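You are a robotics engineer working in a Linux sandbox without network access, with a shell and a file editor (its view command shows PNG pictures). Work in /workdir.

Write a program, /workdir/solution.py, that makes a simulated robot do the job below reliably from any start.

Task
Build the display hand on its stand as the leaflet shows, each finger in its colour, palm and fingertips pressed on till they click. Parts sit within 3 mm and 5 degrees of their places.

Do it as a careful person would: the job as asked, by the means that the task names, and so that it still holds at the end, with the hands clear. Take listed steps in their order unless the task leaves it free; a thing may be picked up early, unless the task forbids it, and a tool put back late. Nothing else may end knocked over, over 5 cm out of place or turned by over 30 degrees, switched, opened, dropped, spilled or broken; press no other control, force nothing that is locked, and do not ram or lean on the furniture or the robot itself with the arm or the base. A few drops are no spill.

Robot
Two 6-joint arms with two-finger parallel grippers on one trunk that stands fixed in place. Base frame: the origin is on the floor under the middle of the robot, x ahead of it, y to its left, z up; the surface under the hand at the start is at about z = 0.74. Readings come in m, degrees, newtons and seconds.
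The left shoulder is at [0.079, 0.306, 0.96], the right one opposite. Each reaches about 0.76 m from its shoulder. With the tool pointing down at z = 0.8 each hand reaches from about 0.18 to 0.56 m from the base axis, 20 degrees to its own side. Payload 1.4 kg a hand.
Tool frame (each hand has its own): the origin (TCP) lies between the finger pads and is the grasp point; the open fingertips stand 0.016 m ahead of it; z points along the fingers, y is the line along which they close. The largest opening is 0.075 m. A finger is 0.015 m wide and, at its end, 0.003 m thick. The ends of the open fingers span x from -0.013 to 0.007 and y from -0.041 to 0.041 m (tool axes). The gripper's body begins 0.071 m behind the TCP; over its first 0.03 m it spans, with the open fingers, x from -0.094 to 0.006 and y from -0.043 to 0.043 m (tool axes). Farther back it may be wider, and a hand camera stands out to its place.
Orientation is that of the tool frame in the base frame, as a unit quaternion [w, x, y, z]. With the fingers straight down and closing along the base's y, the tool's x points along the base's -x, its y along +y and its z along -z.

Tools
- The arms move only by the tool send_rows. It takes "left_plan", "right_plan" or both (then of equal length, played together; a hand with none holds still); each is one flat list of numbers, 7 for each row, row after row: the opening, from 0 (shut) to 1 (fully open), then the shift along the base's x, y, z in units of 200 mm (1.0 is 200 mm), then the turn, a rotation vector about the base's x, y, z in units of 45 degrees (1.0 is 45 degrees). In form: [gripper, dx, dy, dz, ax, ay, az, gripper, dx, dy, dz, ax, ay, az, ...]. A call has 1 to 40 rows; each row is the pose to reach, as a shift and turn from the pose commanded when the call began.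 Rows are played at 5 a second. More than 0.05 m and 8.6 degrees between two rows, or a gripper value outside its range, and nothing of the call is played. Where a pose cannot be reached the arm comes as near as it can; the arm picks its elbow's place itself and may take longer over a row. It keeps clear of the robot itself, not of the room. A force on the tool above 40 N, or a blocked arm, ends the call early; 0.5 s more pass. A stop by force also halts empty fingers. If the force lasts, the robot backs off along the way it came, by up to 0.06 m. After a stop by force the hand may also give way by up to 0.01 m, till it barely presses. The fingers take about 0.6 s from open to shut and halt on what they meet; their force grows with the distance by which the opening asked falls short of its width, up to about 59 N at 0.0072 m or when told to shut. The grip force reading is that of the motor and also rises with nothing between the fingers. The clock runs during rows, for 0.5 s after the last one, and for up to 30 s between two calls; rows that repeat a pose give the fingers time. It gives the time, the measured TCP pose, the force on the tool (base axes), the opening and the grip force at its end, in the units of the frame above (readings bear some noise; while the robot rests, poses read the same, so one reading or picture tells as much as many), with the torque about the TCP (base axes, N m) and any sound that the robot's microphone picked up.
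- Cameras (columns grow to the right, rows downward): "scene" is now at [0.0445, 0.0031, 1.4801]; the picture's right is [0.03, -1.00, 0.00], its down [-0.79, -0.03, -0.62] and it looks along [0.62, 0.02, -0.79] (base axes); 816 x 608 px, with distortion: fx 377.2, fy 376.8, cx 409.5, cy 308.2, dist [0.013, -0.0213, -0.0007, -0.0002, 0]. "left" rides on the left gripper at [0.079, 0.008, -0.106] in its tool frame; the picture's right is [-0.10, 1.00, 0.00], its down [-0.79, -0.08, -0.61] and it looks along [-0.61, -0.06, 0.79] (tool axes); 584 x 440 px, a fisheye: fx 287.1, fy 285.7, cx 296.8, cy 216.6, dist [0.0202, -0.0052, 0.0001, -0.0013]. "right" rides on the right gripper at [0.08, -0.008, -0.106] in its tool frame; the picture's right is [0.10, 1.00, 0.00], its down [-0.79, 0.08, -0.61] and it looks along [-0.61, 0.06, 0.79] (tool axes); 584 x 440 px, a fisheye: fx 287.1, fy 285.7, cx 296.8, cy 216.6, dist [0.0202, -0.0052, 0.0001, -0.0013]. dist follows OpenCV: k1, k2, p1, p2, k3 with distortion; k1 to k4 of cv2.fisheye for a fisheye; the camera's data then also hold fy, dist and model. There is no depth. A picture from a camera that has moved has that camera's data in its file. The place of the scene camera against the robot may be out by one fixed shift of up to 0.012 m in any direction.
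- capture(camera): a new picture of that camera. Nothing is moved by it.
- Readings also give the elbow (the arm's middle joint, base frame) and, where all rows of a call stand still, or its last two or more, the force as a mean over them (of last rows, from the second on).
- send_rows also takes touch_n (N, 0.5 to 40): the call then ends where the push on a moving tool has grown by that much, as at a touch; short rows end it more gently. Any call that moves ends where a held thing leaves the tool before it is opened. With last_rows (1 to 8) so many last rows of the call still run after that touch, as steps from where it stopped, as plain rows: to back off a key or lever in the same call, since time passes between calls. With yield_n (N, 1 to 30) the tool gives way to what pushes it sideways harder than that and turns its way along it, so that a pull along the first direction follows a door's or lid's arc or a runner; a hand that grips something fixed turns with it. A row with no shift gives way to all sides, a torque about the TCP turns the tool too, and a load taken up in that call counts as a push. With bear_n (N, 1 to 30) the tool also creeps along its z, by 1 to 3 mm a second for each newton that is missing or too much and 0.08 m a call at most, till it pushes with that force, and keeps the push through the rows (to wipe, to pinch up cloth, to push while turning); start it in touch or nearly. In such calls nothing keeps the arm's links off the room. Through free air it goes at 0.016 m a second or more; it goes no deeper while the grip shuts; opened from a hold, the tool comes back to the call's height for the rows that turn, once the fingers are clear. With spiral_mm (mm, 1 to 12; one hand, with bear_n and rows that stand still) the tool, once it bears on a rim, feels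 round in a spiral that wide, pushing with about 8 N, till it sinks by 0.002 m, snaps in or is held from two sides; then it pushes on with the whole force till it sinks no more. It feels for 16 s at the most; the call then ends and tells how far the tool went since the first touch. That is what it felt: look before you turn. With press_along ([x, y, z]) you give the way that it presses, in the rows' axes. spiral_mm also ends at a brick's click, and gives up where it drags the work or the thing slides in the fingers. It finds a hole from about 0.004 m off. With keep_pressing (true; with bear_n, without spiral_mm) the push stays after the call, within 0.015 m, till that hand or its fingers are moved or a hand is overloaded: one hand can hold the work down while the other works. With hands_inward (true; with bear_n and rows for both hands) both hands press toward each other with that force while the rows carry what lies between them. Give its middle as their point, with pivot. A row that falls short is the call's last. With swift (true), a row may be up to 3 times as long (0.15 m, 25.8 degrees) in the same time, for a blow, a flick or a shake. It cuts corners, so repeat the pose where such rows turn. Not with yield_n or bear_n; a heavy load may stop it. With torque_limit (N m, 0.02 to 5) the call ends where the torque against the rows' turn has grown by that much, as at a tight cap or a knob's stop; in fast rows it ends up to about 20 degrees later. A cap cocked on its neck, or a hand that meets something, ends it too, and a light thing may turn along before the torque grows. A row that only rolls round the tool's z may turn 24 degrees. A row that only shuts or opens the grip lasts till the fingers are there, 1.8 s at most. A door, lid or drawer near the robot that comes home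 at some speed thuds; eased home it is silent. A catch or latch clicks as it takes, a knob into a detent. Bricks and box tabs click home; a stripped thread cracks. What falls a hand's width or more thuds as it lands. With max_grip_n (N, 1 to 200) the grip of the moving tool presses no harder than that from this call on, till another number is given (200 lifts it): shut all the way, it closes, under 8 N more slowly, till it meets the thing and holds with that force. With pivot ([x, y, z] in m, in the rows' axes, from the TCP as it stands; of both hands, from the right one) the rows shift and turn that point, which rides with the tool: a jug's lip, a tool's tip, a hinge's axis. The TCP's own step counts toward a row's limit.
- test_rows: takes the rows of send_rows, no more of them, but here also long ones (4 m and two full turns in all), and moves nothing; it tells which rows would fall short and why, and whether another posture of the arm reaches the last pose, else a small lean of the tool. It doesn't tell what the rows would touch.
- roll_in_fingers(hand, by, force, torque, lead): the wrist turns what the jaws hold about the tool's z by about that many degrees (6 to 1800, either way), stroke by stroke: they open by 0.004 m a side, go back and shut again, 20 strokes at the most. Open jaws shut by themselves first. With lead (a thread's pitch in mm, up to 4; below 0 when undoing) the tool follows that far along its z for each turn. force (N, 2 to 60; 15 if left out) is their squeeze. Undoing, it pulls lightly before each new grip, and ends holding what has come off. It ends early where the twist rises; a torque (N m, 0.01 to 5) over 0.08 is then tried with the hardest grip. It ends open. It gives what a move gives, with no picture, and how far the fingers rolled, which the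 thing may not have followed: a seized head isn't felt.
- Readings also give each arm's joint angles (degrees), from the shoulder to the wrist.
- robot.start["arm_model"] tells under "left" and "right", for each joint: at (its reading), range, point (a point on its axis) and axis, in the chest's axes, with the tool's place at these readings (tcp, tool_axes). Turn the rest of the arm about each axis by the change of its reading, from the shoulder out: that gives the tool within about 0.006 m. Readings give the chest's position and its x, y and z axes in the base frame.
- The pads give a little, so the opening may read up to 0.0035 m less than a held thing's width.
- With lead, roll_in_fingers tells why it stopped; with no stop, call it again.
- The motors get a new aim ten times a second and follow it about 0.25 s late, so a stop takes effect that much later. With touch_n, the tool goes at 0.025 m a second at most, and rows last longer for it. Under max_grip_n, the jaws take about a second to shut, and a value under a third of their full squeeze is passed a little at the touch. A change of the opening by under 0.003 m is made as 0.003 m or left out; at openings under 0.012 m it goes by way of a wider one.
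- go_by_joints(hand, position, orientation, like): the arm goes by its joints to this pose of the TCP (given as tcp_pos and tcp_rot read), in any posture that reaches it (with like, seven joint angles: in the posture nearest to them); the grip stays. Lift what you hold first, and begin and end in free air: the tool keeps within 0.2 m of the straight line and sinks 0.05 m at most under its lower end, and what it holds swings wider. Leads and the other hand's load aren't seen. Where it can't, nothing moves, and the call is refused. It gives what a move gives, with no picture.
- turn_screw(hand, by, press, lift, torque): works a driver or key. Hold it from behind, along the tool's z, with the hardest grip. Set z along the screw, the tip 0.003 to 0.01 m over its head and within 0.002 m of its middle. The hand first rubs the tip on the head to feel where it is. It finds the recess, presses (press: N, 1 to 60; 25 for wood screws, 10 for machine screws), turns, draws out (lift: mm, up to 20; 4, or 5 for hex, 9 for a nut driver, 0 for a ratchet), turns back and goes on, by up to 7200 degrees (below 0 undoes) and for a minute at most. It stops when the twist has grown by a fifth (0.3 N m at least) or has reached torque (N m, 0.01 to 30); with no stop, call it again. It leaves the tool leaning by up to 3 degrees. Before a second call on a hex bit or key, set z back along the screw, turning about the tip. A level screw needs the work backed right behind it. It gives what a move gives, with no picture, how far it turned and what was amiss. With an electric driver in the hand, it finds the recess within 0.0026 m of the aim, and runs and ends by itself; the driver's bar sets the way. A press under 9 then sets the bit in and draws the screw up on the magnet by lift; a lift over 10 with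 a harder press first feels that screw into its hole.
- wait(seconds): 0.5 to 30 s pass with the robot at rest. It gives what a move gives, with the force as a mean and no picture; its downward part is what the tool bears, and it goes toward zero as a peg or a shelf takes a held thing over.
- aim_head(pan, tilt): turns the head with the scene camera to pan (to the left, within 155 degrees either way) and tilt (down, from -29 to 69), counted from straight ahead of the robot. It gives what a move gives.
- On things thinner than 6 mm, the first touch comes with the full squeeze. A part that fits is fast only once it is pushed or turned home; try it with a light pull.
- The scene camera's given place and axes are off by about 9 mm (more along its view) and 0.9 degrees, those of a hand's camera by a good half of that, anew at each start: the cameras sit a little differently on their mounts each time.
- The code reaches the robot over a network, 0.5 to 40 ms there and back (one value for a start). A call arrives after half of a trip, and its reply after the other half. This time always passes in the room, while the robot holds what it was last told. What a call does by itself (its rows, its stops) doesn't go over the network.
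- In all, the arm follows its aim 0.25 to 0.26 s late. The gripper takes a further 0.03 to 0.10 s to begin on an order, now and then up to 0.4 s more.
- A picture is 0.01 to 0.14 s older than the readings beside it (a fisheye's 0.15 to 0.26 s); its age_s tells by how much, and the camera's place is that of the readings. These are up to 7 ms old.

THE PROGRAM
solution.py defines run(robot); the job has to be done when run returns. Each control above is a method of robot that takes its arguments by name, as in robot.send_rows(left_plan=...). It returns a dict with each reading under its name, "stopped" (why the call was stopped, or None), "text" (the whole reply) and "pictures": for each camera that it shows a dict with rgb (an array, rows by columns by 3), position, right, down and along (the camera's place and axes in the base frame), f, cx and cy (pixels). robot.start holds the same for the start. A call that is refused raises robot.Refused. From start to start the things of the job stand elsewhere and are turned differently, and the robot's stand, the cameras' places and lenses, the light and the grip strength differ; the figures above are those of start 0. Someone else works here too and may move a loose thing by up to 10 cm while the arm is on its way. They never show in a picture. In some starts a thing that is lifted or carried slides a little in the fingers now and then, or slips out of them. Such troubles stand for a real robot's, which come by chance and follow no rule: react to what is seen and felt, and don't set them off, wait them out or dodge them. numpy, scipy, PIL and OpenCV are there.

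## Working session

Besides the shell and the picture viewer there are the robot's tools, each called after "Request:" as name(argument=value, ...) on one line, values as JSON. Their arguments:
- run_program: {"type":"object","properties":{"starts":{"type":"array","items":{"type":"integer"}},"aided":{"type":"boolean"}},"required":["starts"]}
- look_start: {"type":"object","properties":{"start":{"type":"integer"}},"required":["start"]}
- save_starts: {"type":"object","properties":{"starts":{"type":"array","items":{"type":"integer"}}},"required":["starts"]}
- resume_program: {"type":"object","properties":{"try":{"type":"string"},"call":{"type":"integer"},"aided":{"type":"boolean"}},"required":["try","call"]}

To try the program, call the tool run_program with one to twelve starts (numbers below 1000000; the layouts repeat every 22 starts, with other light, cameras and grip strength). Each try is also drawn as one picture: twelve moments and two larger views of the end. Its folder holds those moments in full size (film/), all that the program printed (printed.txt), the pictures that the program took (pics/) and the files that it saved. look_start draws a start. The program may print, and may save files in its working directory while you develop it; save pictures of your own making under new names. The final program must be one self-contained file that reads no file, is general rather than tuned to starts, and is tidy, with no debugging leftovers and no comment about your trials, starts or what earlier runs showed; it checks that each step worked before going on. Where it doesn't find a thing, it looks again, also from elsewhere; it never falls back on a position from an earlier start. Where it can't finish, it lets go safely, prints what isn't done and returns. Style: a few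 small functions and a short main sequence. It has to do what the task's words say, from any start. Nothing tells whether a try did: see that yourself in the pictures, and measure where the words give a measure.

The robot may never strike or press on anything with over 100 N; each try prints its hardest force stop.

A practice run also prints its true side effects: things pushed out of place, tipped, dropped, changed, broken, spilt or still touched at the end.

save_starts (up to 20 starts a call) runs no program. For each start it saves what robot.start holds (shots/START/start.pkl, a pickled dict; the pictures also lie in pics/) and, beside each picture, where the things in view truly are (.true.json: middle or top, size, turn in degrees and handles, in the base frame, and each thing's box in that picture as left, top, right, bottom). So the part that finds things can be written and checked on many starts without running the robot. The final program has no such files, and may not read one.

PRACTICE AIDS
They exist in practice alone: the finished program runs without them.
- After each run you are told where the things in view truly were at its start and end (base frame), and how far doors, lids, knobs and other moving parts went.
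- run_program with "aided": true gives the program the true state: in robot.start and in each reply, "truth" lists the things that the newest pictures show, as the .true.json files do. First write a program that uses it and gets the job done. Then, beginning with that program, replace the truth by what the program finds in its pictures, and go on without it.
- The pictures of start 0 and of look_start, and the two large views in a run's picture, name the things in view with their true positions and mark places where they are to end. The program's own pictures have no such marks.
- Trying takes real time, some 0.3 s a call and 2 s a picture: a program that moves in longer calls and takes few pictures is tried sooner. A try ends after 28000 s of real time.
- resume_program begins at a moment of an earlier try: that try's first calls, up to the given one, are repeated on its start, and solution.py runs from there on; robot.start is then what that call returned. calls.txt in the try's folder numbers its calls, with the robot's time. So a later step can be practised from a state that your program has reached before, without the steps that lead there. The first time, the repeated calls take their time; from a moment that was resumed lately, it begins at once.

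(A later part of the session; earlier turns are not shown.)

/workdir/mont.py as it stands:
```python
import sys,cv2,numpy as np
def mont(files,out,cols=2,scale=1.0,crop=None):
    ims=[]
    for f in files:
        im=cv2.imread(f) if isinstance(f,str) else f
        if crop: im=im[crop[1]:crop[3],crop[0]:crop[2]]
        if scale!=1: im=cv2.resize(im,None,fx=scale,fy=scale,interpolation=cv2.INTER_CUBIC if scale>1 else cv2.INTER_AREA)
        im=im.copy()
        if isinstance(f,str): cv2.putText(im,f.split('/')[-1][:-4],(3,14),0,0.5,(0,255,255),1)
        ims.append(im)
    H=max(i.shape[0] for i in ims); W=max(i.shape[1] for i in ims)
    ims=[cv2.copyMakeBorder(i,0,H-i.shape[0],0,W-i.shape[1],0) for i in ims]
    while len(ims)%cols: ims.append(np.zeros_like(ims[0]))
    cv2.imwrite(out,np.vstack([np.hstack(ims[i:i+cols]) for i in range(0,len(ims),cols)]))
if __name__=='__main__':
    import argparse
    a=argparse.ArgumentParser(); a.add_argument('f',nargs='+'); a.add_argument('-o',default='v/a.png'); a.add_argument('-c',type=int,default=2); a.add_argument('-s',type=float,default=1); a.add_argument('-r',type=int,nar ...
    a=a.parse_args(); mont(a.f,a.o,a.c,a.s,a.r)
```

Request:
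run_program(starts=[227,228,229,230,231,232,233,234,235,236,270,292], aided=false)

```text
start 227: the program ran to its end; ended at 977 s after 533 calls; force stops 0; side effects: none; picture: runs/058_start227/film.png
truly, at the start (base frame, m): hand stand middle [0.464, 0.005, 0.777], turned 106.0 degrees; cuff middle [0.326, 0.224, 0.752], turned -119.0 degrees; wrist ring middle [0.337, -0.211, 0.747], turned -117.0 degrees; long finger segment middle [0.511, 0.224, 0.757], turned 177.0 degrees; long finger segment middle [0.5, -0.272, 0.755], turned -32.0 degrees; short finger segment middle [0.254, -0.138, 0.749], turned -162.0 degrees; long finger segment middle [0.223, 0.086, 0.758], turned -35.0 degrees; short finger segment middle [0.352, 0.036, 0.751], turned 167.0 degrees; long finger segment middle [0.403, 0.373, 0.756], turned 22.0 degrees; short finger segment middle [0.325, -0.404, 0.749], turned -18.0 degrees; long finger segment middle [0.353, -0.031, 0.752], turned 164.0 degrees; short finger segment middle [0.248, 0.003, 0.747], turned -97.0 degrees; palm middle [0.592, -0.161, 0.809], turned -93.0 degrees; fingertip middle [0.273, 0.293, 0.749], turned -75.0 degrees; fingertip middle [0.198, -0.099, 0.749], turned 150.0 degrees; fingertip middle [0.466, 0.192, 0.749], turned -159.0 degrees
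truly, at the end (base frame, m): hand stand middle [0.464, 0.005, 0.777], turned 106.0 degrees; cuff middle [0.464, 0.005, 0.766], turned -43.0 degrees; wrist ring middle [0.465, 0.006, 0.785], turned 152.0 degrees; long finger segment middle [0.446, 0.064, 0.846], turned 139.0 degrees; long finger segment middle [0.453, 0.04, 0.878], turned 2.0 degrees; short finger segment middle [0.454, 0.04, 0.903], turned -118.0 degrees; long finger segment middle [0.461, 0.017, 0.881], turned 52.0 degrees; short finger segment middle [0.46, 0.017, 0.91], turned 169.0 degrees; long finger segment middle [0.468, -0.006, 0.879], turned -69.0 degrees; short finger segment middle [0.468, -0.006, 0.904], turned 131.0 degrees; long finger segment middle [0.474, -0.029, 0.875], turned -168.0 degrees; short finger segment middle [0.475, -0.029, 0.895], turned -110.0 degrees; palm middle [0.461, 0.017, 0.862], turned -73.0 degrees; fingertip middle [0.446, 0.064, 0.873], turned 139.0 degrees; fingertip middle [0.461, 0.017, 0.931], turned -57.0 degrees; fingertip middle [0.453, 0.04, 0.923], turned 80.0 degrees

start 228: the program ran to its end; ended at 817 s after 503 calls; force stops 0; side effects: none; picture: runs/058_start228/film.png
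truly, at the start (base frame, m): hand stand middle [0.352, -0.143, 0.777], turned -115.0 degrees; cuff middle [0.44, 0.143, 0.752], turned 167.0 degrees; wrist ring middle [0.299, -0.309, 0.747], turned 169.0 degrees; long finger segment middle [0.333, 0.259, 0.757], turned -110.0 degrees; long finger segment middle [0.655, -0.141, 0.755], turned 20.0 degrees; short finger segment middle [0.434, 0.268, 0.749], turned -1.0 degrees; long finger segment middle [0.33, 0.045, 0.758], turned 64.0 degrees; short finger segment middle [0.535, 0.207, 0.751], turned -100.0 degrees; long finger segment middle [0.322, 0.169, 0.756], turned -85.0 degrees; short finger segment middle [0.489, -0.311, 0.749], turned -97.0 degrees; long finger segment middle [0.236, -0.098, 0.752], turned -52.0 degrees; short finger segment middle [0.338, 0.334, 0.747], turned -37.0 degrees; palm middle [0.491, -0.169, 0.809], turned -83.0 degrees; fingertip middle [0.453, -0.007, 0.749], turned -55.0 degrees; fingertip middle [0.427, -0.303, 0.749], turned 72.0 degrees; fingertip middle [0.421, 0.309, 0.749], turned 75.0 degrees
truly, at the end (base frame, m): hand stand middle [0.352, -0.143, 0.777], turned -115.0 degrees; cuff middle [0.352, -0.143, 0.766], turned 142.0 degrees; wrist ring middle [0.352, -0.144, 0.785], turned 175.0 degrees; long finger segment middle [0.378, -0.088, 0.846], turned -139.0 degrees; long finger segment middle [0.368, -0.111, 0.878], turned 57.0 degrees; short finger segment middle [0.368, -0.111, 0.903], turned -85.0 degrees; long finger segment middle [0.357, -0.133, 0.881], turned 70.0 degrees; short finger segment middle [0.357, -0.132, 0.91], turned -140.0 degrees; long finger segment middle [0.347, -0.154, 0.879], turned -112.0 degrees; short finger segment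 middle [0.347, -0.154, 0.904], turned -35.0 degrees; long finger segment middle [0.337, -0.176, 0.875], turned 163.0 degrees; short finger segment middle [0.337, -0.176, 0.895], turned -78.0 degrees; palm middle [0.358, -0.132, 0.862], turned -115.0 degrees; fingertip middle [0.368, -0.111, 0.922], turned -117.0 degrees; fingertip middle [0.337, -0.176, 0.913], turned -100.0 degrees; fingertip middle [0.379, -0.088, 0.873], turned 111.0 degrees

start 229: the program ran to its end; ended at 718 s after 424 calls; force stops 0; side effects: none; picture: runs/058_start229/film.png
truly, at the start (base frame, m): hand stand middle [0.388, 0.265, 0.777], turned 94.0 degrees; cuff middle [0.397, 0.121, 0.752], turned -104.0 degrees; wrist ring middle [0.31, -0.087, 0.747], turned -65.0 degrees; long finger segment middle [0.592, 0.397, 0.757], turned 62.0 degrees; long finger segment middle [0.561, -0.168, 0.755], turned 108.0 degrees; short finger segment middle [0.409, 0.507, 0.749], turned 36.0 degrees; long finger segment middle [0.551, -0.102, 0.758], turned 93.0 degrees; short finger segment middle [0.546, 0.322, 0.751], turned 59.0 degrees; long finger segment middle [0.623, 0.23, 0.756], turned -166.0 degrees; short finger segment middle [0.448, -0.121, 0.749], turned -61.0 degrees; long finger segment middle [0.319, 0.002, 0.752], turned 15.0 degrees; short finger segment middle [0.246, 0.364, 0.747], turned 81.0 degrees; palm middle [0.548, 0.076, 0.809], turned -97.0 degrees; fingertip middle [0.302, 0.144, 0.749], turned 156.0 degrees; fingertip middle [0.314, -0.165, 0.749], turned 48.0 degrees; fingertip middle [0.487, 0.494, 0.749], turned -8.0 degrees
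truly, at the end (base frame, m): hand stand middle [0.388, 0.264, 0.777], turned 94.0 degrees; cuff middle [0.388, 0.265, 0.766], turned -84.0 degrees; wrist ring middle [0.388, 0.264, 0.785], turned -55.0 degrees; long finger segment middle [0.385, 0.326, 0.846], turned -17.0 degrees; long finger segment middle [0.386, 0.301, 0.878], turned 127.0 degrees; short finger segment middle [0.386, 0.301, 0.903], turned -78.0 degrees; long finger segment middle [0.387, 0.277, 0.881], turned 92.0 degrees; short finger segment middle [0.387, 0.276, 0.91], turned 28.0 degrees; long finger segment middle [0.389, 0.252, 0.879], turned -116.0 degrees; short finger segment middle [0.389, 0.252, 0.904], turned -56.0 degrees; long finger segment middle [0.391, 0.228, 0.875], turned 28.0 degrees; short finger segment middle [0.39, 0.229, 0.895], turned -80.0 degrees; palm middle [0.387, 0.277, 0.862], turned -86.0 degrees; fingertip middle [0.386, 0.3, 0.922], turned 111.0 degrees; fingertip middle [0.391, 0.228, 0.913], turned -115.0 degrees; fingertip middle [0.387, 0.276, 0.931], turned -71.0 degrees

start 230: the program ran to its end; ended at 701 s after 447 calls; force stops 0; side effects: none; picture: runs/058_start230/film.png
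truly, at the start (base frame, m): hand stand middle [0.468, -0.011, 0.777], turned 16.0 degrees; cuff middle [0.598, 0.429, 0.752], turned 179.0 degrees; wrist ring middle [0.564, 0.167, 0.747], turned 39.0 degrees; long finger segment middle [0.443, 0.57, 0.757], turned 80.0 degrees; long finger segment middle [0.657, -0.127, 0.755], turned -89.0 degrees; short finger segment middle [0.53, 0.307, 0.749], turned 76.0 degrees; long finger segment middle [0.438, 0.133, 0.758], turned 160.0 degrees; short finger segment middle [0.358, 0.462, 0.751], turned 145.0 degrees; long finger segment middle [0.422, 0.436, 0.756], turned -11.0 degrees; short finger segment middle [0.286, 0.098, 0.749], turned 114.0 degrees; long finger segment middle [0.679, 0.029, 0.752], turned -161.0 degrees; short finger segment middle [0.422, 0.365, 0.747], turned 153.0 degrees; palm middle [0.6, -0.073, 0.809], turned -96.0 degrees; fingertip middle [0.363, 0.19, 0.749], turned 100.0 degrees; fingertip middle [0.451, 0.179, 0.749], turned 23.0 degrees; fingertip middle [0.401, 0.487, 0.749], turned 164.0 degrees
truly, at the end (base frame, m): hand stand middle [0.468, -0.011, 0.777], turned 16.0 degrees; cuff middle [0.468, -0.011, 0.766], turned 121.0 degrees; wrist ring middle [0.468, -0.011, 0.785], turned -3.0 degrees; long finger segment middle [0.409, -0.028, 0.846], turned 36.0 degrees; long finger segment middle [0.434, -0.021, 0.878], turned -61.0 degrees; short finger segment middle [0.434, -0.021, 0.903], turned 13.0 degrees; long finger segment middle [0.456, -0.015, 0.881], turned 127.0 degrees; short finger segment middle [0.456, -0.015, 0.91], turned 69.0 degrees; long finger segment middle [0.479, -0.008, 0.879], turned -41.0 degrees; short finger segment middle [0.48, -0.008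, 0.904], turned 60.0 degrees; long finger segment middle [0.503, -0.001, 0.875], turned -115.0 degrees; short finger segment middle [0.503, -0.002, 0.895], turned 151.0 degrees; palm middle [0.456, -0.015, 0.862], turned 16.0 degrees; fingertip middle [0.457, -0.014, 0.931], turned -166.0 degrees; fingertip middle [0.434, -0.021, 0.922], turned 153.0 degrees; fingertip middle [0.503, -0.001, 0.913], turned 75.0 degrees

start 231: the program ran to its end; ended at 783 s after 478 calls; force stops 0; side effects: none; picture: runs/058_start231/film.png
truly, at the start (base frame, m): hand stand middle [0.389, 0.22, 0.777], turned -98.0 degrees; cuff middle [0.569, 0.234, 0.752], turned 6.0 degrees; wrist ring middle [0.373, -0.126, 0.747], turned 110.0 degrees; long finger segment middle [0.505, 0.05, 0.757], turned -94.0 degrees; long finger segment middle [0.233, -0.324, 0.755], turned -29.0 degrees; short finger segment middle [0.311, -0.006, 0.749], turned 89.0 degrees; long finger segment middle [0.542, -0.078, 0.758], turned -144.0 degrees; short finger segment middle [0.302, 0.477, 0.751], turned -155.0 degrees; long finger segment middle [0.257, 0.173, 0.756], turned 85.0 degrees; short finger segment middle [0.385, -0.029, 0.749], turned -141.0 degrees; long finger segment middle [0.264, 0.029, 0.752], turned -178.0 degrees; short finger segment middle [0.562, 0.025, 0.747], turned 123.0 degrees; palm middle [0.597, -0.163, 0.809], turned -85.0 degrees; fingertip middle [0.219, 0.113, 0.749], turned -160.0 degrees; fingertip middle [0.509, -0.217, 0.749], turned 83.0 degrees; fingertip middle [0.498, 0.194, 0.749], turned 116.0 degrees
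truly, at the end (base frame, m): hand stand middle [0.389, 0.22, 0.777], turned -98.0 degrees; cuff middle [0.388, 0.22, 0.766], turned 92.0 degrees; wrist ring middle [0.388, 0.22, 0.785], turned 43.0 degrees; long finger segment middle [0.398, 0.28, 0.846], turned 1.0 degrees; long finger segment middle [0.394, 0.255, 0.878], turned 51.0 degrees; short finger segment middle [0.394, 0.256, 0.903], turned -174.0 degrees; long finger segment middle [0.39, 0.232, 0.881], turned -166.0 degrees; short finger segment middle [0.39, 0.232, 0.91], turned 118.0 degrees; long finger segment middle [0.387, 0.208, 0.879], turned -175.0 degrees; short finger segment middle [0.387, 0.209, 0.904], turned 166.0 degrees; long finger segment middle [0.383, 0.185, 0.875], turned -179.0 degrees; short finger segment middle [0.383, 0.184, 0.895], turned 58.0 degrees; palm middle [0.391, 0.233, 0.862], turned -99.0 degrees; fingertip middle [0.391, 0.232, 0.931], turned 154.0 degrees; fingertip middle [0.387, 0.208, 0.924], turned -98.0 degrees; fingertip middle [0.394, 0.256, 0.922], turned 93.0 degrees

start 232: the program ran to its end; ended at 872 s after 511 calls; force stops 0; side effects: none; picture: runs/058_start232/film.png
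truly, at the start (base frame, m): hand stand middle [0.527, 0.083, 0.777], turned 178.0 degrees; cuff middle [0.417, 0.22, 0.752], turned 95.0 degrees; wrist ring middle [0.332, 0.283, 0.747], turned -110.0 degrees; long finger segment middle [0.43, 0.386, 0.757], turned 48.0 degrees; long finger segment middle [0.401, -0.221, 0.755], turned 42.0 degrees; short finger segment middle [0.245, 0.412, 0.749], turned -99.0 degrees; long finger segment middle [0.356, -0.295, 0.758], turned 45.0 degrees; short finger segment middle [0.475, 0.283, 0.751], turned -75.0 degrees; long finger segment middle [0.319, 0.415, 0.756], turned 67.0 degrees; short finger segment middle [0.588, -0.112, 0.749], turned -96.0 degrees; long finger segment middle [0.476, -0.161, 0.752], turned 103.0 degrees; short finger segment middle [0.405, 0.122, 0.747], turned 87.0 degrees; palm middle [0.473, -0.052, 0.809], turned -64.0 degrees; fingertip middle [0.406, 0.051, 0.749], turned -165.0 degrees; fingertip middle [0.308, -0.178, 0.749], turned 70.0 degrees; fingertip middle [0.293, 0.124, 0.749], turned 125.0 degrees
truly, at the end (base frame, m): hand stand middle [0.526, 0.083, 0.777], turned 178.0 degrees; cuff middle [0.526, 0.083, 0.766], turned 83.0 degrees; wrist ring middle [0.526, 0.083, 0.785], turned 118.0 degrees; long finger segment middle [0.465, 0.084, 0.846], turned 32.0 degrees; long finger segment middle [0.491, 0.084, 0.878], turned 74.0 degrees; short finger segment middle [0.491, 0.084, 0.903], turned 74.0 degrees; long finger segment middle [0.514, 0.083, 0.881], turned 107.0 degrees; short finger segment middle [0.515, 0.083, 0.91], turned -73.0 degrees; long finger segment middle [0.539, 0.083, 0.879], turned 110.0 degrees; long finger segment middle [0.562, 0.082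, 0.875], turned 144.0 degrees; palm middle [0.514, 0.084, 0.862], turned -2.0 degrees; fingertip middle [0.538, 0.083, 0.924], turned 179.0 degrees; fingertip middle [0.465, 0.085, 0.873], turned -134.0 degrees; fingertip middle [0.514, 0.083, 0.931], turned -165.0 degrees; fingertip middle [0.49, 0.084, 0.923], turned -176.0 degrees; fingertip middle [0.562, 0.082, 0.913], turned 176.0 degrees

start 233: the program ran to its end; ended at 805 s after 473 calls; force stops 0; side effects: none; picture: runs/058_start233/film.png
truly, at the start (base frame, m): hand stand middle [0.412, -0.108, 0.777], turned -97.0 degrees; cuff middle [0.435, 0.155, 0.752], turned 37.0 degrees; wrist ring middle [0.528, -0.046, 0.747], turned 8.0 degrees; long finger segment middle [0.526, 0.186, 0.757], turned -138.0 degrees; long finger segment middle [0.277, -0.071, 0.755], turned 152.0 degrees; short finger segment middle [0.521, 0.039, 0.749], turned -107.0 degrees; long finger segment middle [0.466, -0.377, 0.758], turned 32.0 degrees; short finger segment middle [0.376, 0.352, 0.751], turned 76.0 degrees; long finger segment middle [0.526, 0.268, 0.756], turned 80.0 degrees; short finger segment middle [0.453, -0.308, 0.749], turned -109.0 degrees; long finger segment middle [0.566, 0.012, 0.752], turned 102.0 degrees; short finger segment middle [0.426, 0.3, 0.747], turned -59.0 degrees; palm middle [0.672, -0.194, 0.809], turned -121.0 degrees; fingertip middle [0.624, 0.086, 0.749], turned 133.0 degrees; fingertip middle [0.363, -0.225, 0.749], turned 136.0 degrees; fingertip middle [0.303, 0.265, 0.749], turned 109.0 degrees
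truly, at the end (base frame, m): hand stand middle [0.412, -0.108, 0.777], turned -96.0 degrees; cuff middle [0.412, -0.107, 0.766], turned 18.0 degrees; wrist ring middle [0.412, -0.108, 0.785], turned -107.0 degrees; long finger segment middle [0.418, -0.046, 0.846], turned 170.0 degrees; long finger segment middle [0.416, -0.072, 0.878], turned 146.0 degrees; short finger segment middle [0.415, -0.072, 0.903], turned -70.0 degrees; long finger segment middle [0.413, -0.096, 0.881], turned 98.0 degrees; short finger segment middle [0.413, -0.095, 0.91], turned 54.0 degrees; long finger segment middle [0.41, -0.12, 0.879], turned -3.0 degrees; short finger segment middle [0.411, -0.119, 0.904], turned -36.0 degrees; long finger segment middle [0.407, -0.143, 0.875], turned 98.0 degrees; short finger segment middle [0.407, -0.143, 0.895], turned -120.0 degrees; palm middle [0.413, -0.095, 0.862], turned -96.0 degrees; fingertip middle [0.41, -0.12, 0.924], turned -6.0 degrees; fingertip middle [0.413, -0.096, 0.931], turned 99.0 degrees; fingertip middle [0.416, -0.072, 0.922], turned 134.0 degrees

start 234: the program ran to its end; ended at 964 s after 508 calls; force stops 0; side effects: none; picture: runs/058_start234/film.png
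truly, at the start (base frame, m): hand stand middle [0.519, 0.026, 0.777], turned -62.0 degrees; cuff middle [0.426, 0.491, 0.752], turned -55.0 degrees; wrist ring middle [0.671, -0.07, 0.747], turned -73.0 degrees; long finger segment middle [0.383, -0.076, 0.757], turned -33.0 degrees; long finger segment middle [0.424, -0.177, 0.755], turned -166.0 degrees; short finger segment middle [0.496, 0.337, 0.749], turned -90.0 degrees; long finger segment middle [0.384, 0.039, 0.758], turned -78.0 degrees; short finger segment middle [0.582, 0.269, 0.751], turned 47.0 degrees; long finger segment middle [0.441, 0.238, 0.756], turned 83.0 degrees; short finger segment middle [0.443, -0.293, 0.749], turned 163.0 degrees; long finger segment middle [0.663, -0.003, 0.752], turned -54.0 degrees; short finger segment middle [0.519, 0.197, 0.747], turned -109.0 degrees; palm middle [0.646, -0.176, 0.809], turned -102.0 degrees; fingertip middle [0.395, 0.13, 0.749], turned -171.0 degrees; fingertip middle [0.357, -0.15, 0.749], turned -57.0 degrees; fingertip middle [0.548, 0.385, 0.749], turned -115.0 degrees
truly, at the end (base frame, m): hand stand middle [0.519, 0.026, 0.777], turned -62.0 degrees; cuff middle [0.519, 0.026, 0.766], turned -116.0 degrees; wrist ring middle [0.519, 0.026, 0.785], turned -71.0 degrees; long finger segment middle [0.491, 0.08, 0.846], turned -22.0 degrees; long finger segment middle [0.503, 0.058, 0.878], turned -154.0 degrees; short finger segment middle [0.503, 0.058, 0.903], turned -153.0 degrees; long finger segment middle [0.514, 0.037, 0.881], turned -79.0 degrees; short finger segment middle [0.514, 0.037, 0.91], turned 13.0 degrees; long finger segment middle [0.525, 0.016, 0.879], turned 23.0 degrees; short finger segment middle [0.524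, 0.016, 0.904], turned -123.0 degrees; long finger segment middle [0.536, -0.006, 0.875], turned -70.0 degrees; short finger segment middle [0.536, -0.005, 0.895], turned -160.0 degrees; palm middle [0.514, 0.037, 0.862], turned -62.0 degrees; fingertip middle [0.503, 0.058, 0.922], turned 86.0 degrees; fingertip middle [0.536, -0.006, 0.913], turned -114.0 degrees; fingertip middle [0.525, 0.016, 0.924], turned 118.0 degrees

start 235: the program ran to its end; ended at 871 s after 522 calls; force stops 0; side effects: none; picture: runs/058_start235/film.png
truly, at the start (base frame, m): hand stand middle [0.341, -0.108, 0.777], turned 96.0 degrees; cuff middle [0.562, 0.071, 0.752], turned -9.0 degrees; wrist ring middle [0.379, -0.464, 0.747], turned -75.0 degrees; long finger segment middle [0.415, 0.343, 0.757], turned 121.0 degrees; long finger segment middle [0.536, -0.106, 0.755], turned -67.0 degrees; short finger segment middle [0.625, 0.248, 0.749], turned 124.0 degrees; long finger segment middle [0.445, -0.339, 0.758], turned -101.0 degrees; short finger segment middle [0.333, 0.277, 0.751], turned 179.0 degrees; long finger segment middle [0.432, 0.227, 0.756], turned 146.0 degrees; short finger segment middle [0.549, -0.205, 0.749], turned 103.0 degrees; long finger segment middle [0.587, -0.097, 0.752], turned -57.0 degrees; short finger segment middle [0.464, -0.094, 0.747], turned -54.0 degrees; palm middle [0.715, -0.144, 0.809], turned -88.0 degrees; fingertip middle [0.538, -0.054, 0.749], turned -19.0 degrees; fingertip middle [0.53, -0.162, 0.749], turned 169.0 degrees; fingertip middle [0.392, 0.115, 0.749], turned -36.0 degrees
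truly, at the end (base frame, m): hand stand middle [0.341, -0.108, 0.777], turned 96.0 degrees; cuff middle [0.341, -0.108, 0.766], turned -35.0 degrees; wrist ring middle [0.341, -0.108, 0.785], turned -9.0 degrees; long finger segment middle [0.334, -0.047, 0.846], turned 40.0 degrees; long finger segment middle [0.337, -0.072, 0.878], turned -27.0 degrees; short finger segment middle [0.337, -0.072, 0.903], turned 41.0 degrees; long finger segment middle [0.339, -0.096, 0.881], turned -18.0 degrees; short finger segment middle [0.339, -0.097, 0.91], turned 148.0 degrees; long finger segment middle [0.342, -0.12, 0.879], turned 77.0 degrees; short finger segment middle [0.342, -0.121, 0.904], turned -87.0 degrees; long finger segment middle [0.345, -0.144, 0.875], turned 12.0 degrees; short finger segment middle [0.345, -0.144, 0.895], turned -152.0 degrees; palm middle [0.339, -0.096, 0.862], turned -84.0 degrees; fingertip middle [0.339, -0.096, 0.931], turned 82.0 degrees; fingertip middle [0.342, -0.12, 0.924], turned -113.0 degrees; fingertip middle [0.334, -0.047, 0.873], turned 98.0 degrees

start 236: the program ran to its end; ended at 999 s after 557 calls; force stops 0; side effects: none; picture: runs/058_start236/film.png
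truly, at the start (base frame, m): hand stand middle [0.516, 0.136, 0.777], turned -67.0 degrees; cuff middle [0.388, 0.266, 0.752], turned 63.0 degrees; wrist ring middle [0.505, -0.211, 0.747], turned 89.0 degrees; long finger segment middle [0.305, 0.204, 0.757], turned 117.0 degrees; long finger segment middle [0.409, 0.079, 0.755], turned -137.0 degrees; short finger segment middle [0.551, 0.342, 0.749], turned -95.0 degrees; long finger segment middle [0.379, 0.171, 0.758], turned 169.0 degrees; short finger segment middle [0.337, -0.035, 0.751], turned -7.0 degrees; long finger segment middle [0.362, 0.015, 0.756], turned 131.0 degrees; short finger segment middle [0.579, -0.307, 0.749], turned 156.0 degrees; long finger segment middle [0.288, -0.124, 0.752], turned 89.0 degrees; short finger segment middle [0.44, 0.353, 0.747], turned 176.0 degrees; palm middle [0.703, -0.082, 0.809], turned -64.0 degrees; fingertip middle [0.537, 0.271, 0.749], turned -9.0 degrees; fingertip middle [0.389, -0.258, 0.749], turned -174.0 degrees; fingertip middle [0.391, 0.379, 0.749], turned -50.0 degrees
truly, at the end (base frame, m): hand stand middle [0.516, 0.136, 0.777], turned -67.0 degrees; cuff middle [0.516, 0.137, 0.766], turned -24.0 degrees; wrist ring middle [0.516, 0.136, 0.785], turned 118.0 degrees; long finger segment middle [0.492, 0.192, 0.846], turned -141.0 degrees; long finger segment middle [0.502, 0.169, 0.878], turned -145.0 degrees; short finger segment middle [0.502, 0.169, 0.903], turned -163.0 degrees; long finger segment middle [0.511, 0.147, 0.881], turned 178.0 degrees; short finger segment middle [0.512, 0.147, 0.91], turned 17.0 degrees; long finger segment middle [0.521, 0.126, 0.879], turned 114.0 degrees; short finger segment middle [0.521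, 0.125, 0.904], turned 120.0 degrees; long finger segment middle [0.531, 0.104, 0.875], turned 93.0 degrees; short finger segment middle [0.53, 0.104, 0.895], turned 93.0 degrees; palm middle [0.511, 0.148, 0.862], turned -66.0 degrees; fingertip middle [0.502, 0.169, 0.922], turned 114.0 degrees; fingertip middle [0.521, 0.125, 0.925], turned -112.0 degrees; fingertip middle [0.492, 0.192, 0.873], turned 144.0 degrees

start 270: the program ran to its end; ended at 820 s after 461 calls; force stops 0; side effects: none; picture: runs/058_start270/film.png
truly, at the start (base frame, m): hand stand middle [0.493, 0.051, 0.777], turned 136.0 degrees; cuff middle [0.448, 0.212, 0.752], turned 66.0 degrees; wrist ring middle [0.336, -0.036, 0.747], turned 174.0 degrees; long finger segment middle [0.3, -0.228, 0.757], turned 94.0 degrees; long finger segment middle [0.351, -0.114, 0.755], turned -161.0 degrees; short finger segment middle [0.399, 0.298, 0.749], turned 156.0 degrees; long finger segment middle [0.527, -0.313, 0.758], turned 173.0 degrees; short finger segment middle [0.384, 0.4, 0.751], turned 86.0 degrees; long finger segment middle [0.556, 0.346, 0.756], turned -24.0 degrees; short finger segment middle [0.613, -0.061, 0.749], turned -94.0 degrees; long finger segment middle [0.479, -0.116, 0.752], turned -136.0 degrees; short finger segment middle [0.278, 0.037, 0.747], turned -178.0 degrees; palm middle [0.555, -0.124, 0.809], turned -82.0 degrees; fingertip middle [0.335, 0.075, 0.749], turned -103.0 degrees; fingertip middle [0.453, -0.203, 0.749], turned -15.0 degrees; fingertip middle [0.342, 0.275, 0.749], turned 38.0 degrees
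truly, at the end (base frame, m): hand stand middle [0.493, 0.051, 0.777], turned 136.0 degrees; cuff middle [0.493, 0.051, 0.766], turned 158.0 degrees; wrist ring middle [0.493, 0.051, 0.785], turned -65.0 degrees; long finger segment middle [0.448, 0.094, 0.846], turned 141.0 degrees; long finger segment middle [0.467, 0.077, 0.878], turned -116.0 degrees; short finger segment middle [0.467, 0.076, 0.903], turned 117.0 degrees; long finger segment middle [0.484, 0.059, 0.881], turned -172.0 degrees; short finger segment middle [0.485, 0.059, 0.91], turned 10.0 degrees; long finger segment middle [0.501, 0.043, 0.879], turned -68.0 degrees; short finger segment middle [0.502, 0.043, 0.904], turned -31.0 degrees; long finger segment middle [0.519, 0.026, 0.875], turned -136.0 degrees; short finger segment middle [0.519, 0.027, 0.895], turned -158.0 degrees; palm middle [0.484, 0.06, 0.862], turned -44.0 degrees; fingertip middle [0.467, 0.076, 0.922], turned 134.0 degrees; fingertip middle [0.519, 0.026, 0.913], turned -91.0 degrees; fingertip middle [0.449, 0.094, 0.874], turned 139.0 degrees

start 292: the program ran to its end; ended at 776 s after 454 calls; force stops 0; side effects: none; picture: runs/058_start292/film.png
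truly, at the start (base frame, m): hand stand middle [0.493, 0.051, 0.777], turned 136.0 degrees; cuff middle [0.448, 0.212, 0.752], turned 66.0 degrees; wrist ring middle [0.336, -0.036, 0.747], turned 174.0 degrees; long finger segment middle [0.3, -0.228, 0.757], turned 94.0 degrees; long finger segment middle [0.351, -0.114, 0.755], turned -161.0 degrees; short finger segment middle [0.399, 0.298, 0.749], turned 156.0 degrees; long finger segment middle [0.527, -0.313, 0.758], turned 173.0 degrees; short finger segment middle [0.384, 0.4, 0.751], turned 86.0 degrees; long finger segment middle [0.556, 0.346, 0.756], turned -24.0 degrees; short finger segment middle [0.613, -0.061, 0.749], turned -94.0 degrees; long finger segment middle [0.479, -0.116, 0.752], turned -136.0 degrees; short finger segment middle [0.278, 0.037, 0.747], turned -178.0 degrees; palm middle [0.555, -0.124, 0.809], turned -82.0 degrees; fingertip middle [0.335, 0.075, 0.749], turned -103.0 degrees; fingertip middle [0.453, -0.203, 0.749], turned -15.0 degrees; fingertip middle [0.342, 0.275, 0.749], turned 38.0 degrees
truly, at the end (base frame, m): hand stand middle [0.493, 0.051, 0.777], turned 136.0 degrees; cuff middle [0.493, 0.051, 0.766], turned 159.0 degrees; wrist ring middle [0.493, 0.051, 0.785], turned -61.0 degrees; long finger segment middle [0.448, 0.094, 0.846], turned 144.0 degrees; long finger segment middle [0.467, 0.076, 0.878], turned -117.0 degrees; short finger segment middle [0.467, 0.076, 0.903], turned 112.0 degrees; long finger segment middle [0.484, 0.06, 0.881], turned -176.0 degrees; short finger segment middle [0.484, 0.059, 0.91], turned 5.0 degrees; long finger segment middle [0.501, 0.043, 0.879], turned -68.0 degrees; short finger segment middle [0.502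, 0.043, 0.904], turned -30.0 degrees; long finger segment middle [0.518, 0.026, 0.875], turned -136.0 degrees; short finger segment middle [0.519, 0.026, 0.895], turned -156.0 degrees; palm middle [0.484, 0.06, 0.862], turned -44.0 degrees; fingertip middle [0.467, 0.076, 0.922], turned 134.0 degrees; fingertip middle [0.519, 0.026, 0.913], turned -92.0 degrees; fingertip middle [0.449, 0.094, 0.874], turned 136.0 degrees
```

```bash
cd /workdir && wc -c runs/058_start*/printed.txt && cat runs/058_start*/printed.txt; python3 ends.py 058; cat ends.py; ls runs/058_start227 runs/058_start227/film
```

```text
0 runs/058_start227/printed.txt
0 runs/058_start228/printed.txt
0 runs/058_start229/printed.txt
0 runs/058_start230/printed.txt
0 runs/058_start231/printed.txt
0 runs/058_start232/printed.txt
0 runs/058_start233/printed.txt
0 runs/058_start234/printed.txt
0 runs/058_start235/printed.txt
0 runs/058_start236/printed.txt
0 runs/058_start270/printed.txt
0 runs/058_start292/printed.txt
0 total
import sys,glob,os,cv2,numpy as np
from mont import mont
ims=[]
for r in sorted(glob.glob(f'runs/{sys.argv[1]}_*')):
    fs=sorted(glob.glob(r+'/pics/*.png'),key=lambda f:int(os.path.basename(f).split('_')[0]))
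    im=cv2.imread(fs[-1])[0:330,110:470].copy(); cv2.putText(im,r[-3:]+' '+os.path.basename(fs[-1])[:-4],(3,14),0,.5,(0,255,255),1); ims.append(cv2.resize(im,None,fx=1.3,fy=1.3,interpolation=cv2.INTER_CUBIC))
mont(ims,'v/a.png',4)
runs/058_start227:
calls.txt
film
film.png
pics
printed.txt
solution.py

runs/058_start227/film:
00_0s.png
01_46s.png
02_96s.png
03_170s.png
04_256s.png
05_341s.png
06_527s.png
07_633s.png
08_709s.png
09_848s.png
10_907s.png
11_977s.png
```

View /workdir/v/a.png

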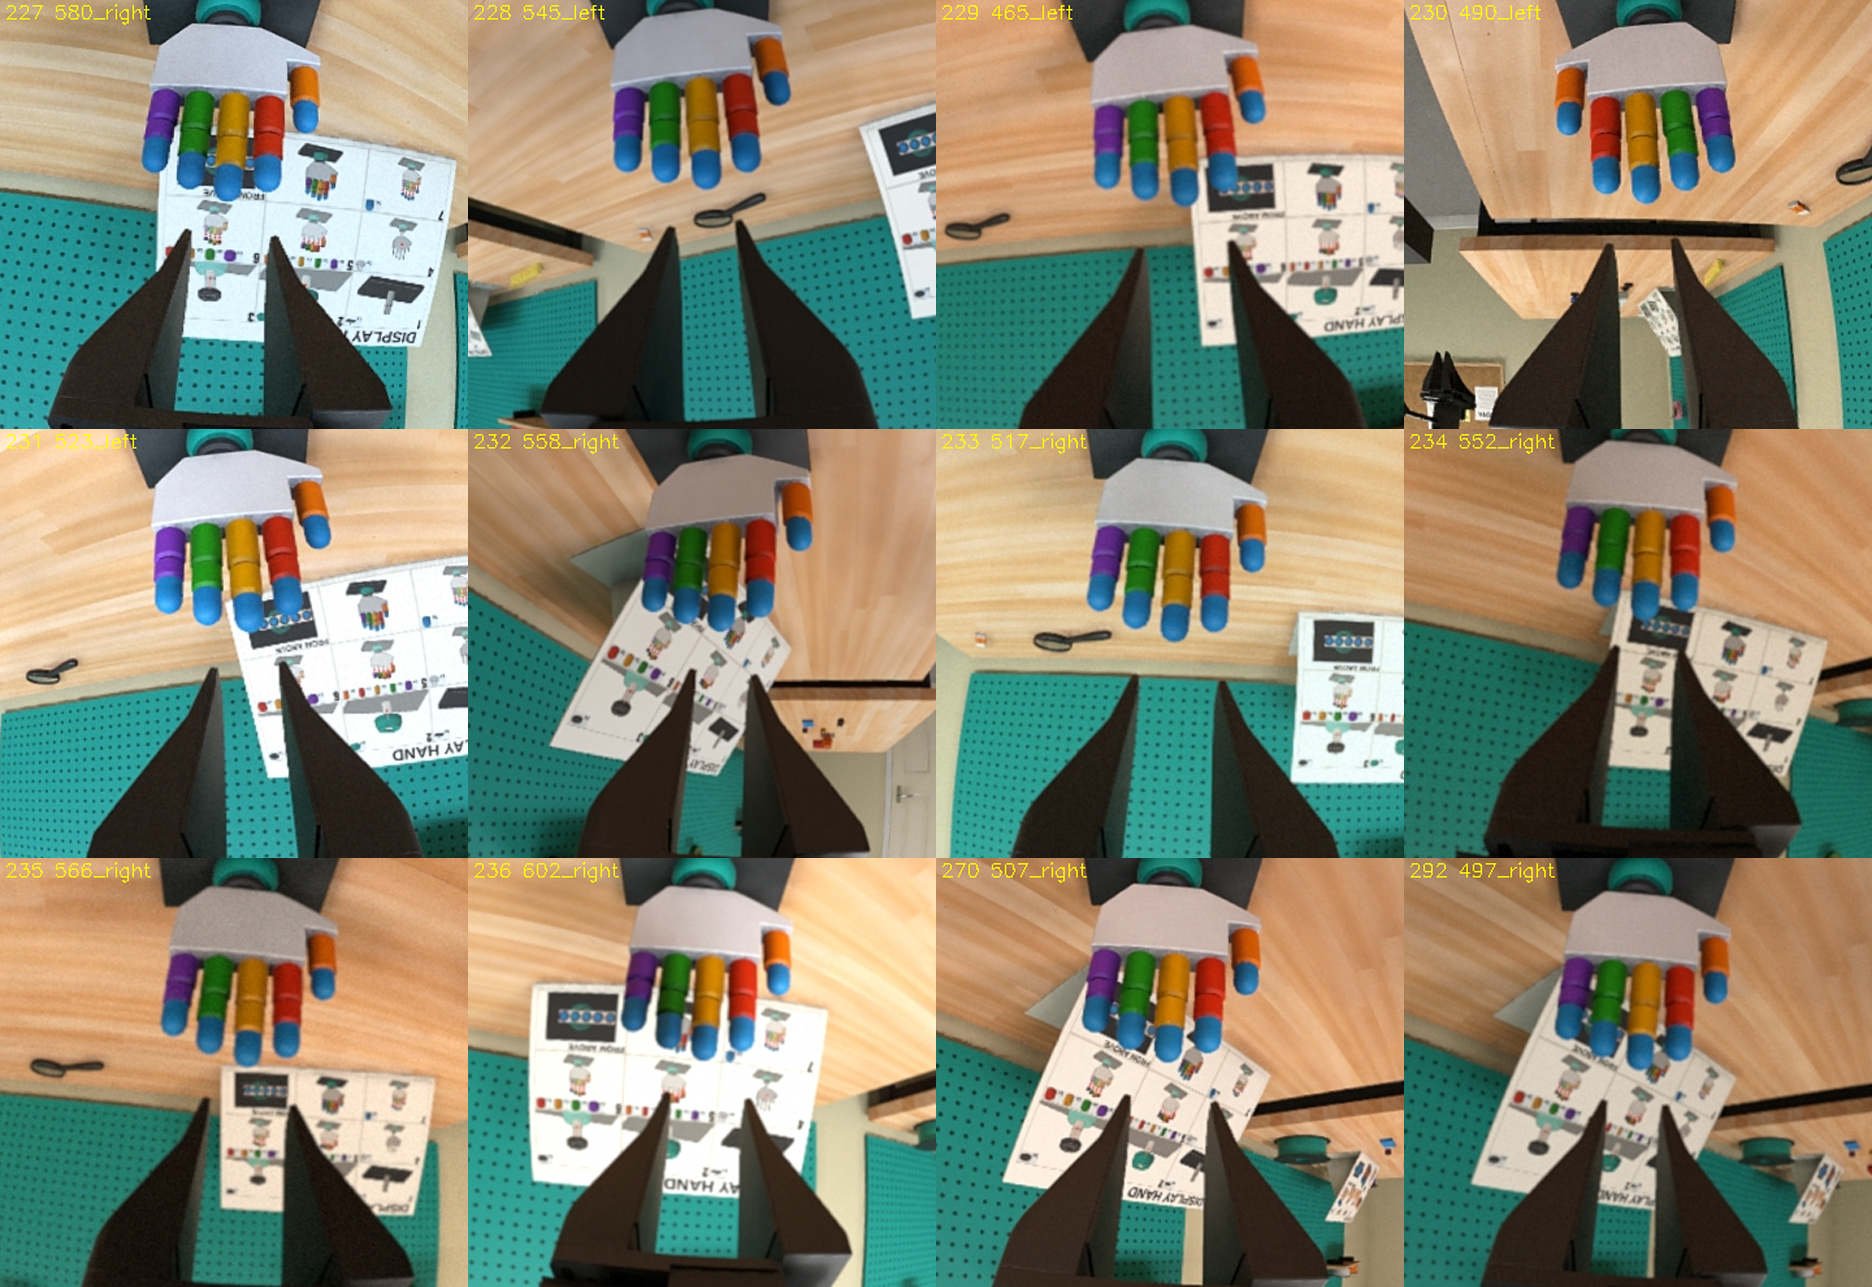

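```bash
cd /workdir && grep -n "wait(" solution.py; head -5 runs/058_start227/calls.txt; for r in runs/055_* runs/056_* runs/058_*; do cmp -s $r/solution.py solution.py && s=same || s=DIFF; echo "$r $s waits=$(grep -c wait $r/calls.txt) other=$(grep -ci 'stop\|thud\|refus' $r/calls.txt)"; done; awk '{print $2}' runs/058_start227/calls.txt | sort | uniq -c | sort -rn | head
```

```text
1668:            self.world.robot.wait(seconds=3)
1 3.9 s send_rows
2 7.0 s send_rows
3 7.1 s capture
4 13.6 s send_rows
5 13.7 s capture
runs/055_start205 same waits=0 other=0
runs/055_start206 same waits=0 other=0
runs/055_start207 same waits=0 other=0
runs/055_start208 same waits=0 other=0
runs/055_start209 same waits=0 other=0
runs/055_start210 same waits=0 other=0
runs/055_start211 same waits=0 other=0
runs/055_start212 same waits=0 other=0
runs/055_start213 same waits=0 other=0
runs/055_start214 same waits=0 other=0
runs/055_start215 same waits=0 other=0
runs/055_start216 same waits=0 other=0
runs/056_start217 same waits=0 other=0
runs/056_start218 same waits=0 other=0
runs/056_start219 same waits=0 other=0
runs/056_start220 same waits=0 other=0
runs/056_start221 same waits=0 other=0
runs/056_start222 same waits=0 other=0
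runs/056_start223 same waits=0 other=0
runs/056_start224 same waits=0 other=0
runs/056_start225 same waits=0 other=0
runs/056_start226 same waits=0 other=0
runs/058_start227 same waits=0 other=0
runs/058_start228 same waits=0 other=0
runs/058_start229 same waits=0 other=0
runs/058_start230 same waits=0 other=0
runs/058_start231 same waits=0 other=0
runs/058_start232 same waits=0 other=0
runs/058_start233 same waits=0 other=0
runs/058_start234 same waits=0 other=0
runs/058_start235 same waits=0 other=0
runs/058_start236 same waits=0 other=0
runs/058_start270 same waits=0 other=0
runs/058_start292 same waits=0 other=0
      2 971.6
      2 961.1
      2 96.1
      2 929.7
      2 912.0
      2 907.4
      2 902.0
      2 874.0
      2 860.1
      2 856.2
```

```bash
cd /workdir && for r in runs/*; do n=$(grep -c ' wait' $r/calls.txt 2>/dev/null); [ "${n:-0}" -gt 0 ] && echo "$r waits=$n calls=$(wc -l < $r/calls.txt)"; done; echo; grep -il "slip" runs/*/out.txt 2>/dev/null | tr '\n' ' '; echo; ls runs | wc -l; cat mk.sh; ls
```

```text
runs/009_start0 waits=2 calls=81
runs/010_start0 waits=2 calls=41
runs/013_start0 waits=24 calls=70
runs/034_start16 waits=1 calls=743
runs/041_start66 waits=2 calls=499
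runs/041_start68 waits=1 calls=500
runs/041_start70 waits=1 calls=592
runs/041_start73 waits=1 calls=279
runs/042_start72 waits=2 calls=550
runs/042_start74 waits=2 calls=520
runs/042_start75 waits=2 calls=455
runs/042_start77 waits=2 calls=518
runs/042_start79 waits=2 calls=490
runs/042_start80 waits=1 calls=531
runs/042_start81 waits=1 calls=661
runs/044_start125 waits=1 calls=507
runs/044_start126 waits=1 calls=544
runs/047_start90 waits=1 calls=693

runs/035_start38/out.txt runs/041_start66/out.txt runs/041_start67/out.txt runs/041_start68/out.txt runs/041_start69/out.txt runs/041_start70/out.txt runs/041_start71/out.txt runs/041_start72/out.txt runs/041_start73/out.txt runs/042_start72/out.txt runs/042_start74/out.txt runs/042_start75/out.txt runs/042_start77/out.txt runs/042_start79/out.txt runs/042_start80/out.txt runs/042_start81/out.txt runs/047_start90/out.txt 
247
#!/bin/bash
# mk.sh [experiment.py]: builds the development solution.py
cd /workdir; cat src/*.py dbg.py shapefit.py $1 dev.py > solution.py; python3 -m py_compile solution.py
__pycache__
a.txt
att.txt
b.txt
ba.py
body.pkl
dbg.py
dev.py
e1.py
e2.py
e3.py
e30.py
e4.py
e40.py
e41.py
e42.py
e43.py
e50.py
e51.py
e52.py
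ed.py
ends.py
exp_head.py
final_v10.py
final_v11.py
final_v7.py
final_v8.py
final_v9.py
flip_023_start11.pkl
flip_023_start12.pkl
gaps.pkl
gaps2.pkl
kin.py
mk.sh
models.py
mont.py
mount0.pkl
mount1.pkl
o.sh
o0.txt
o1.txt
off.py
old_route.py
p1.py
p2.py
pics
plan23.txt
plan24a.txt
plan24b.txt
plan25a.txt
plan25b.txt
plot.py
probe.py
res.py
runs
s.sh
shapefit.py
shots
solution.py
src
src_v1
src_v10
src_v11
src_v2
src_v3
src_v4
src_v5
src_v6
src_v7
src_v8
src_v9
start0
sum.sh
t1.py
t10.py
t100.py
t11.py
t12.py
t13.py
t14.py
t15.py
t16.py
t17.py
t18.py
t19.py
t2.py
t20.py
t21.py
t22.py
t23.py
t24.py
t25.py
t26.py
t27.py
t28.py
t29.py
t3.py
t30.py
t31.py
t32.py
t33.py
t34.py
t35.py
t36.py
t37.py
t38.py
t39.py
t4.py
t40.py
t41.py
t42.py
t43.py
t44.py
t45.py
t46.py
t47.py
t48.py
t49.py
t5.py
t50.py
t51.py
t52.py
t53.py
t54.py
t55.py
t56.py
t57.py
t58.py
t59.py
t6.py
t60.py
t61.py
t62.py
t63.py
t64.py
t65.py
t66.py
t67.py
t68.py
t7.py
t70.py
t71.py
t71a.txt
t71b.txt
t72.py
t73.py
t74.py
t75.py
t8.py
t80.py
t81.py
t82.py
t82a.txt
t82b.txt
t83.py
t90.py
t91.py
t92.py
t93.py
t94.py
t95.py
t96.py
t97.py
t98.py
t99.py
tips.sh
v
vis.py
where.json
```

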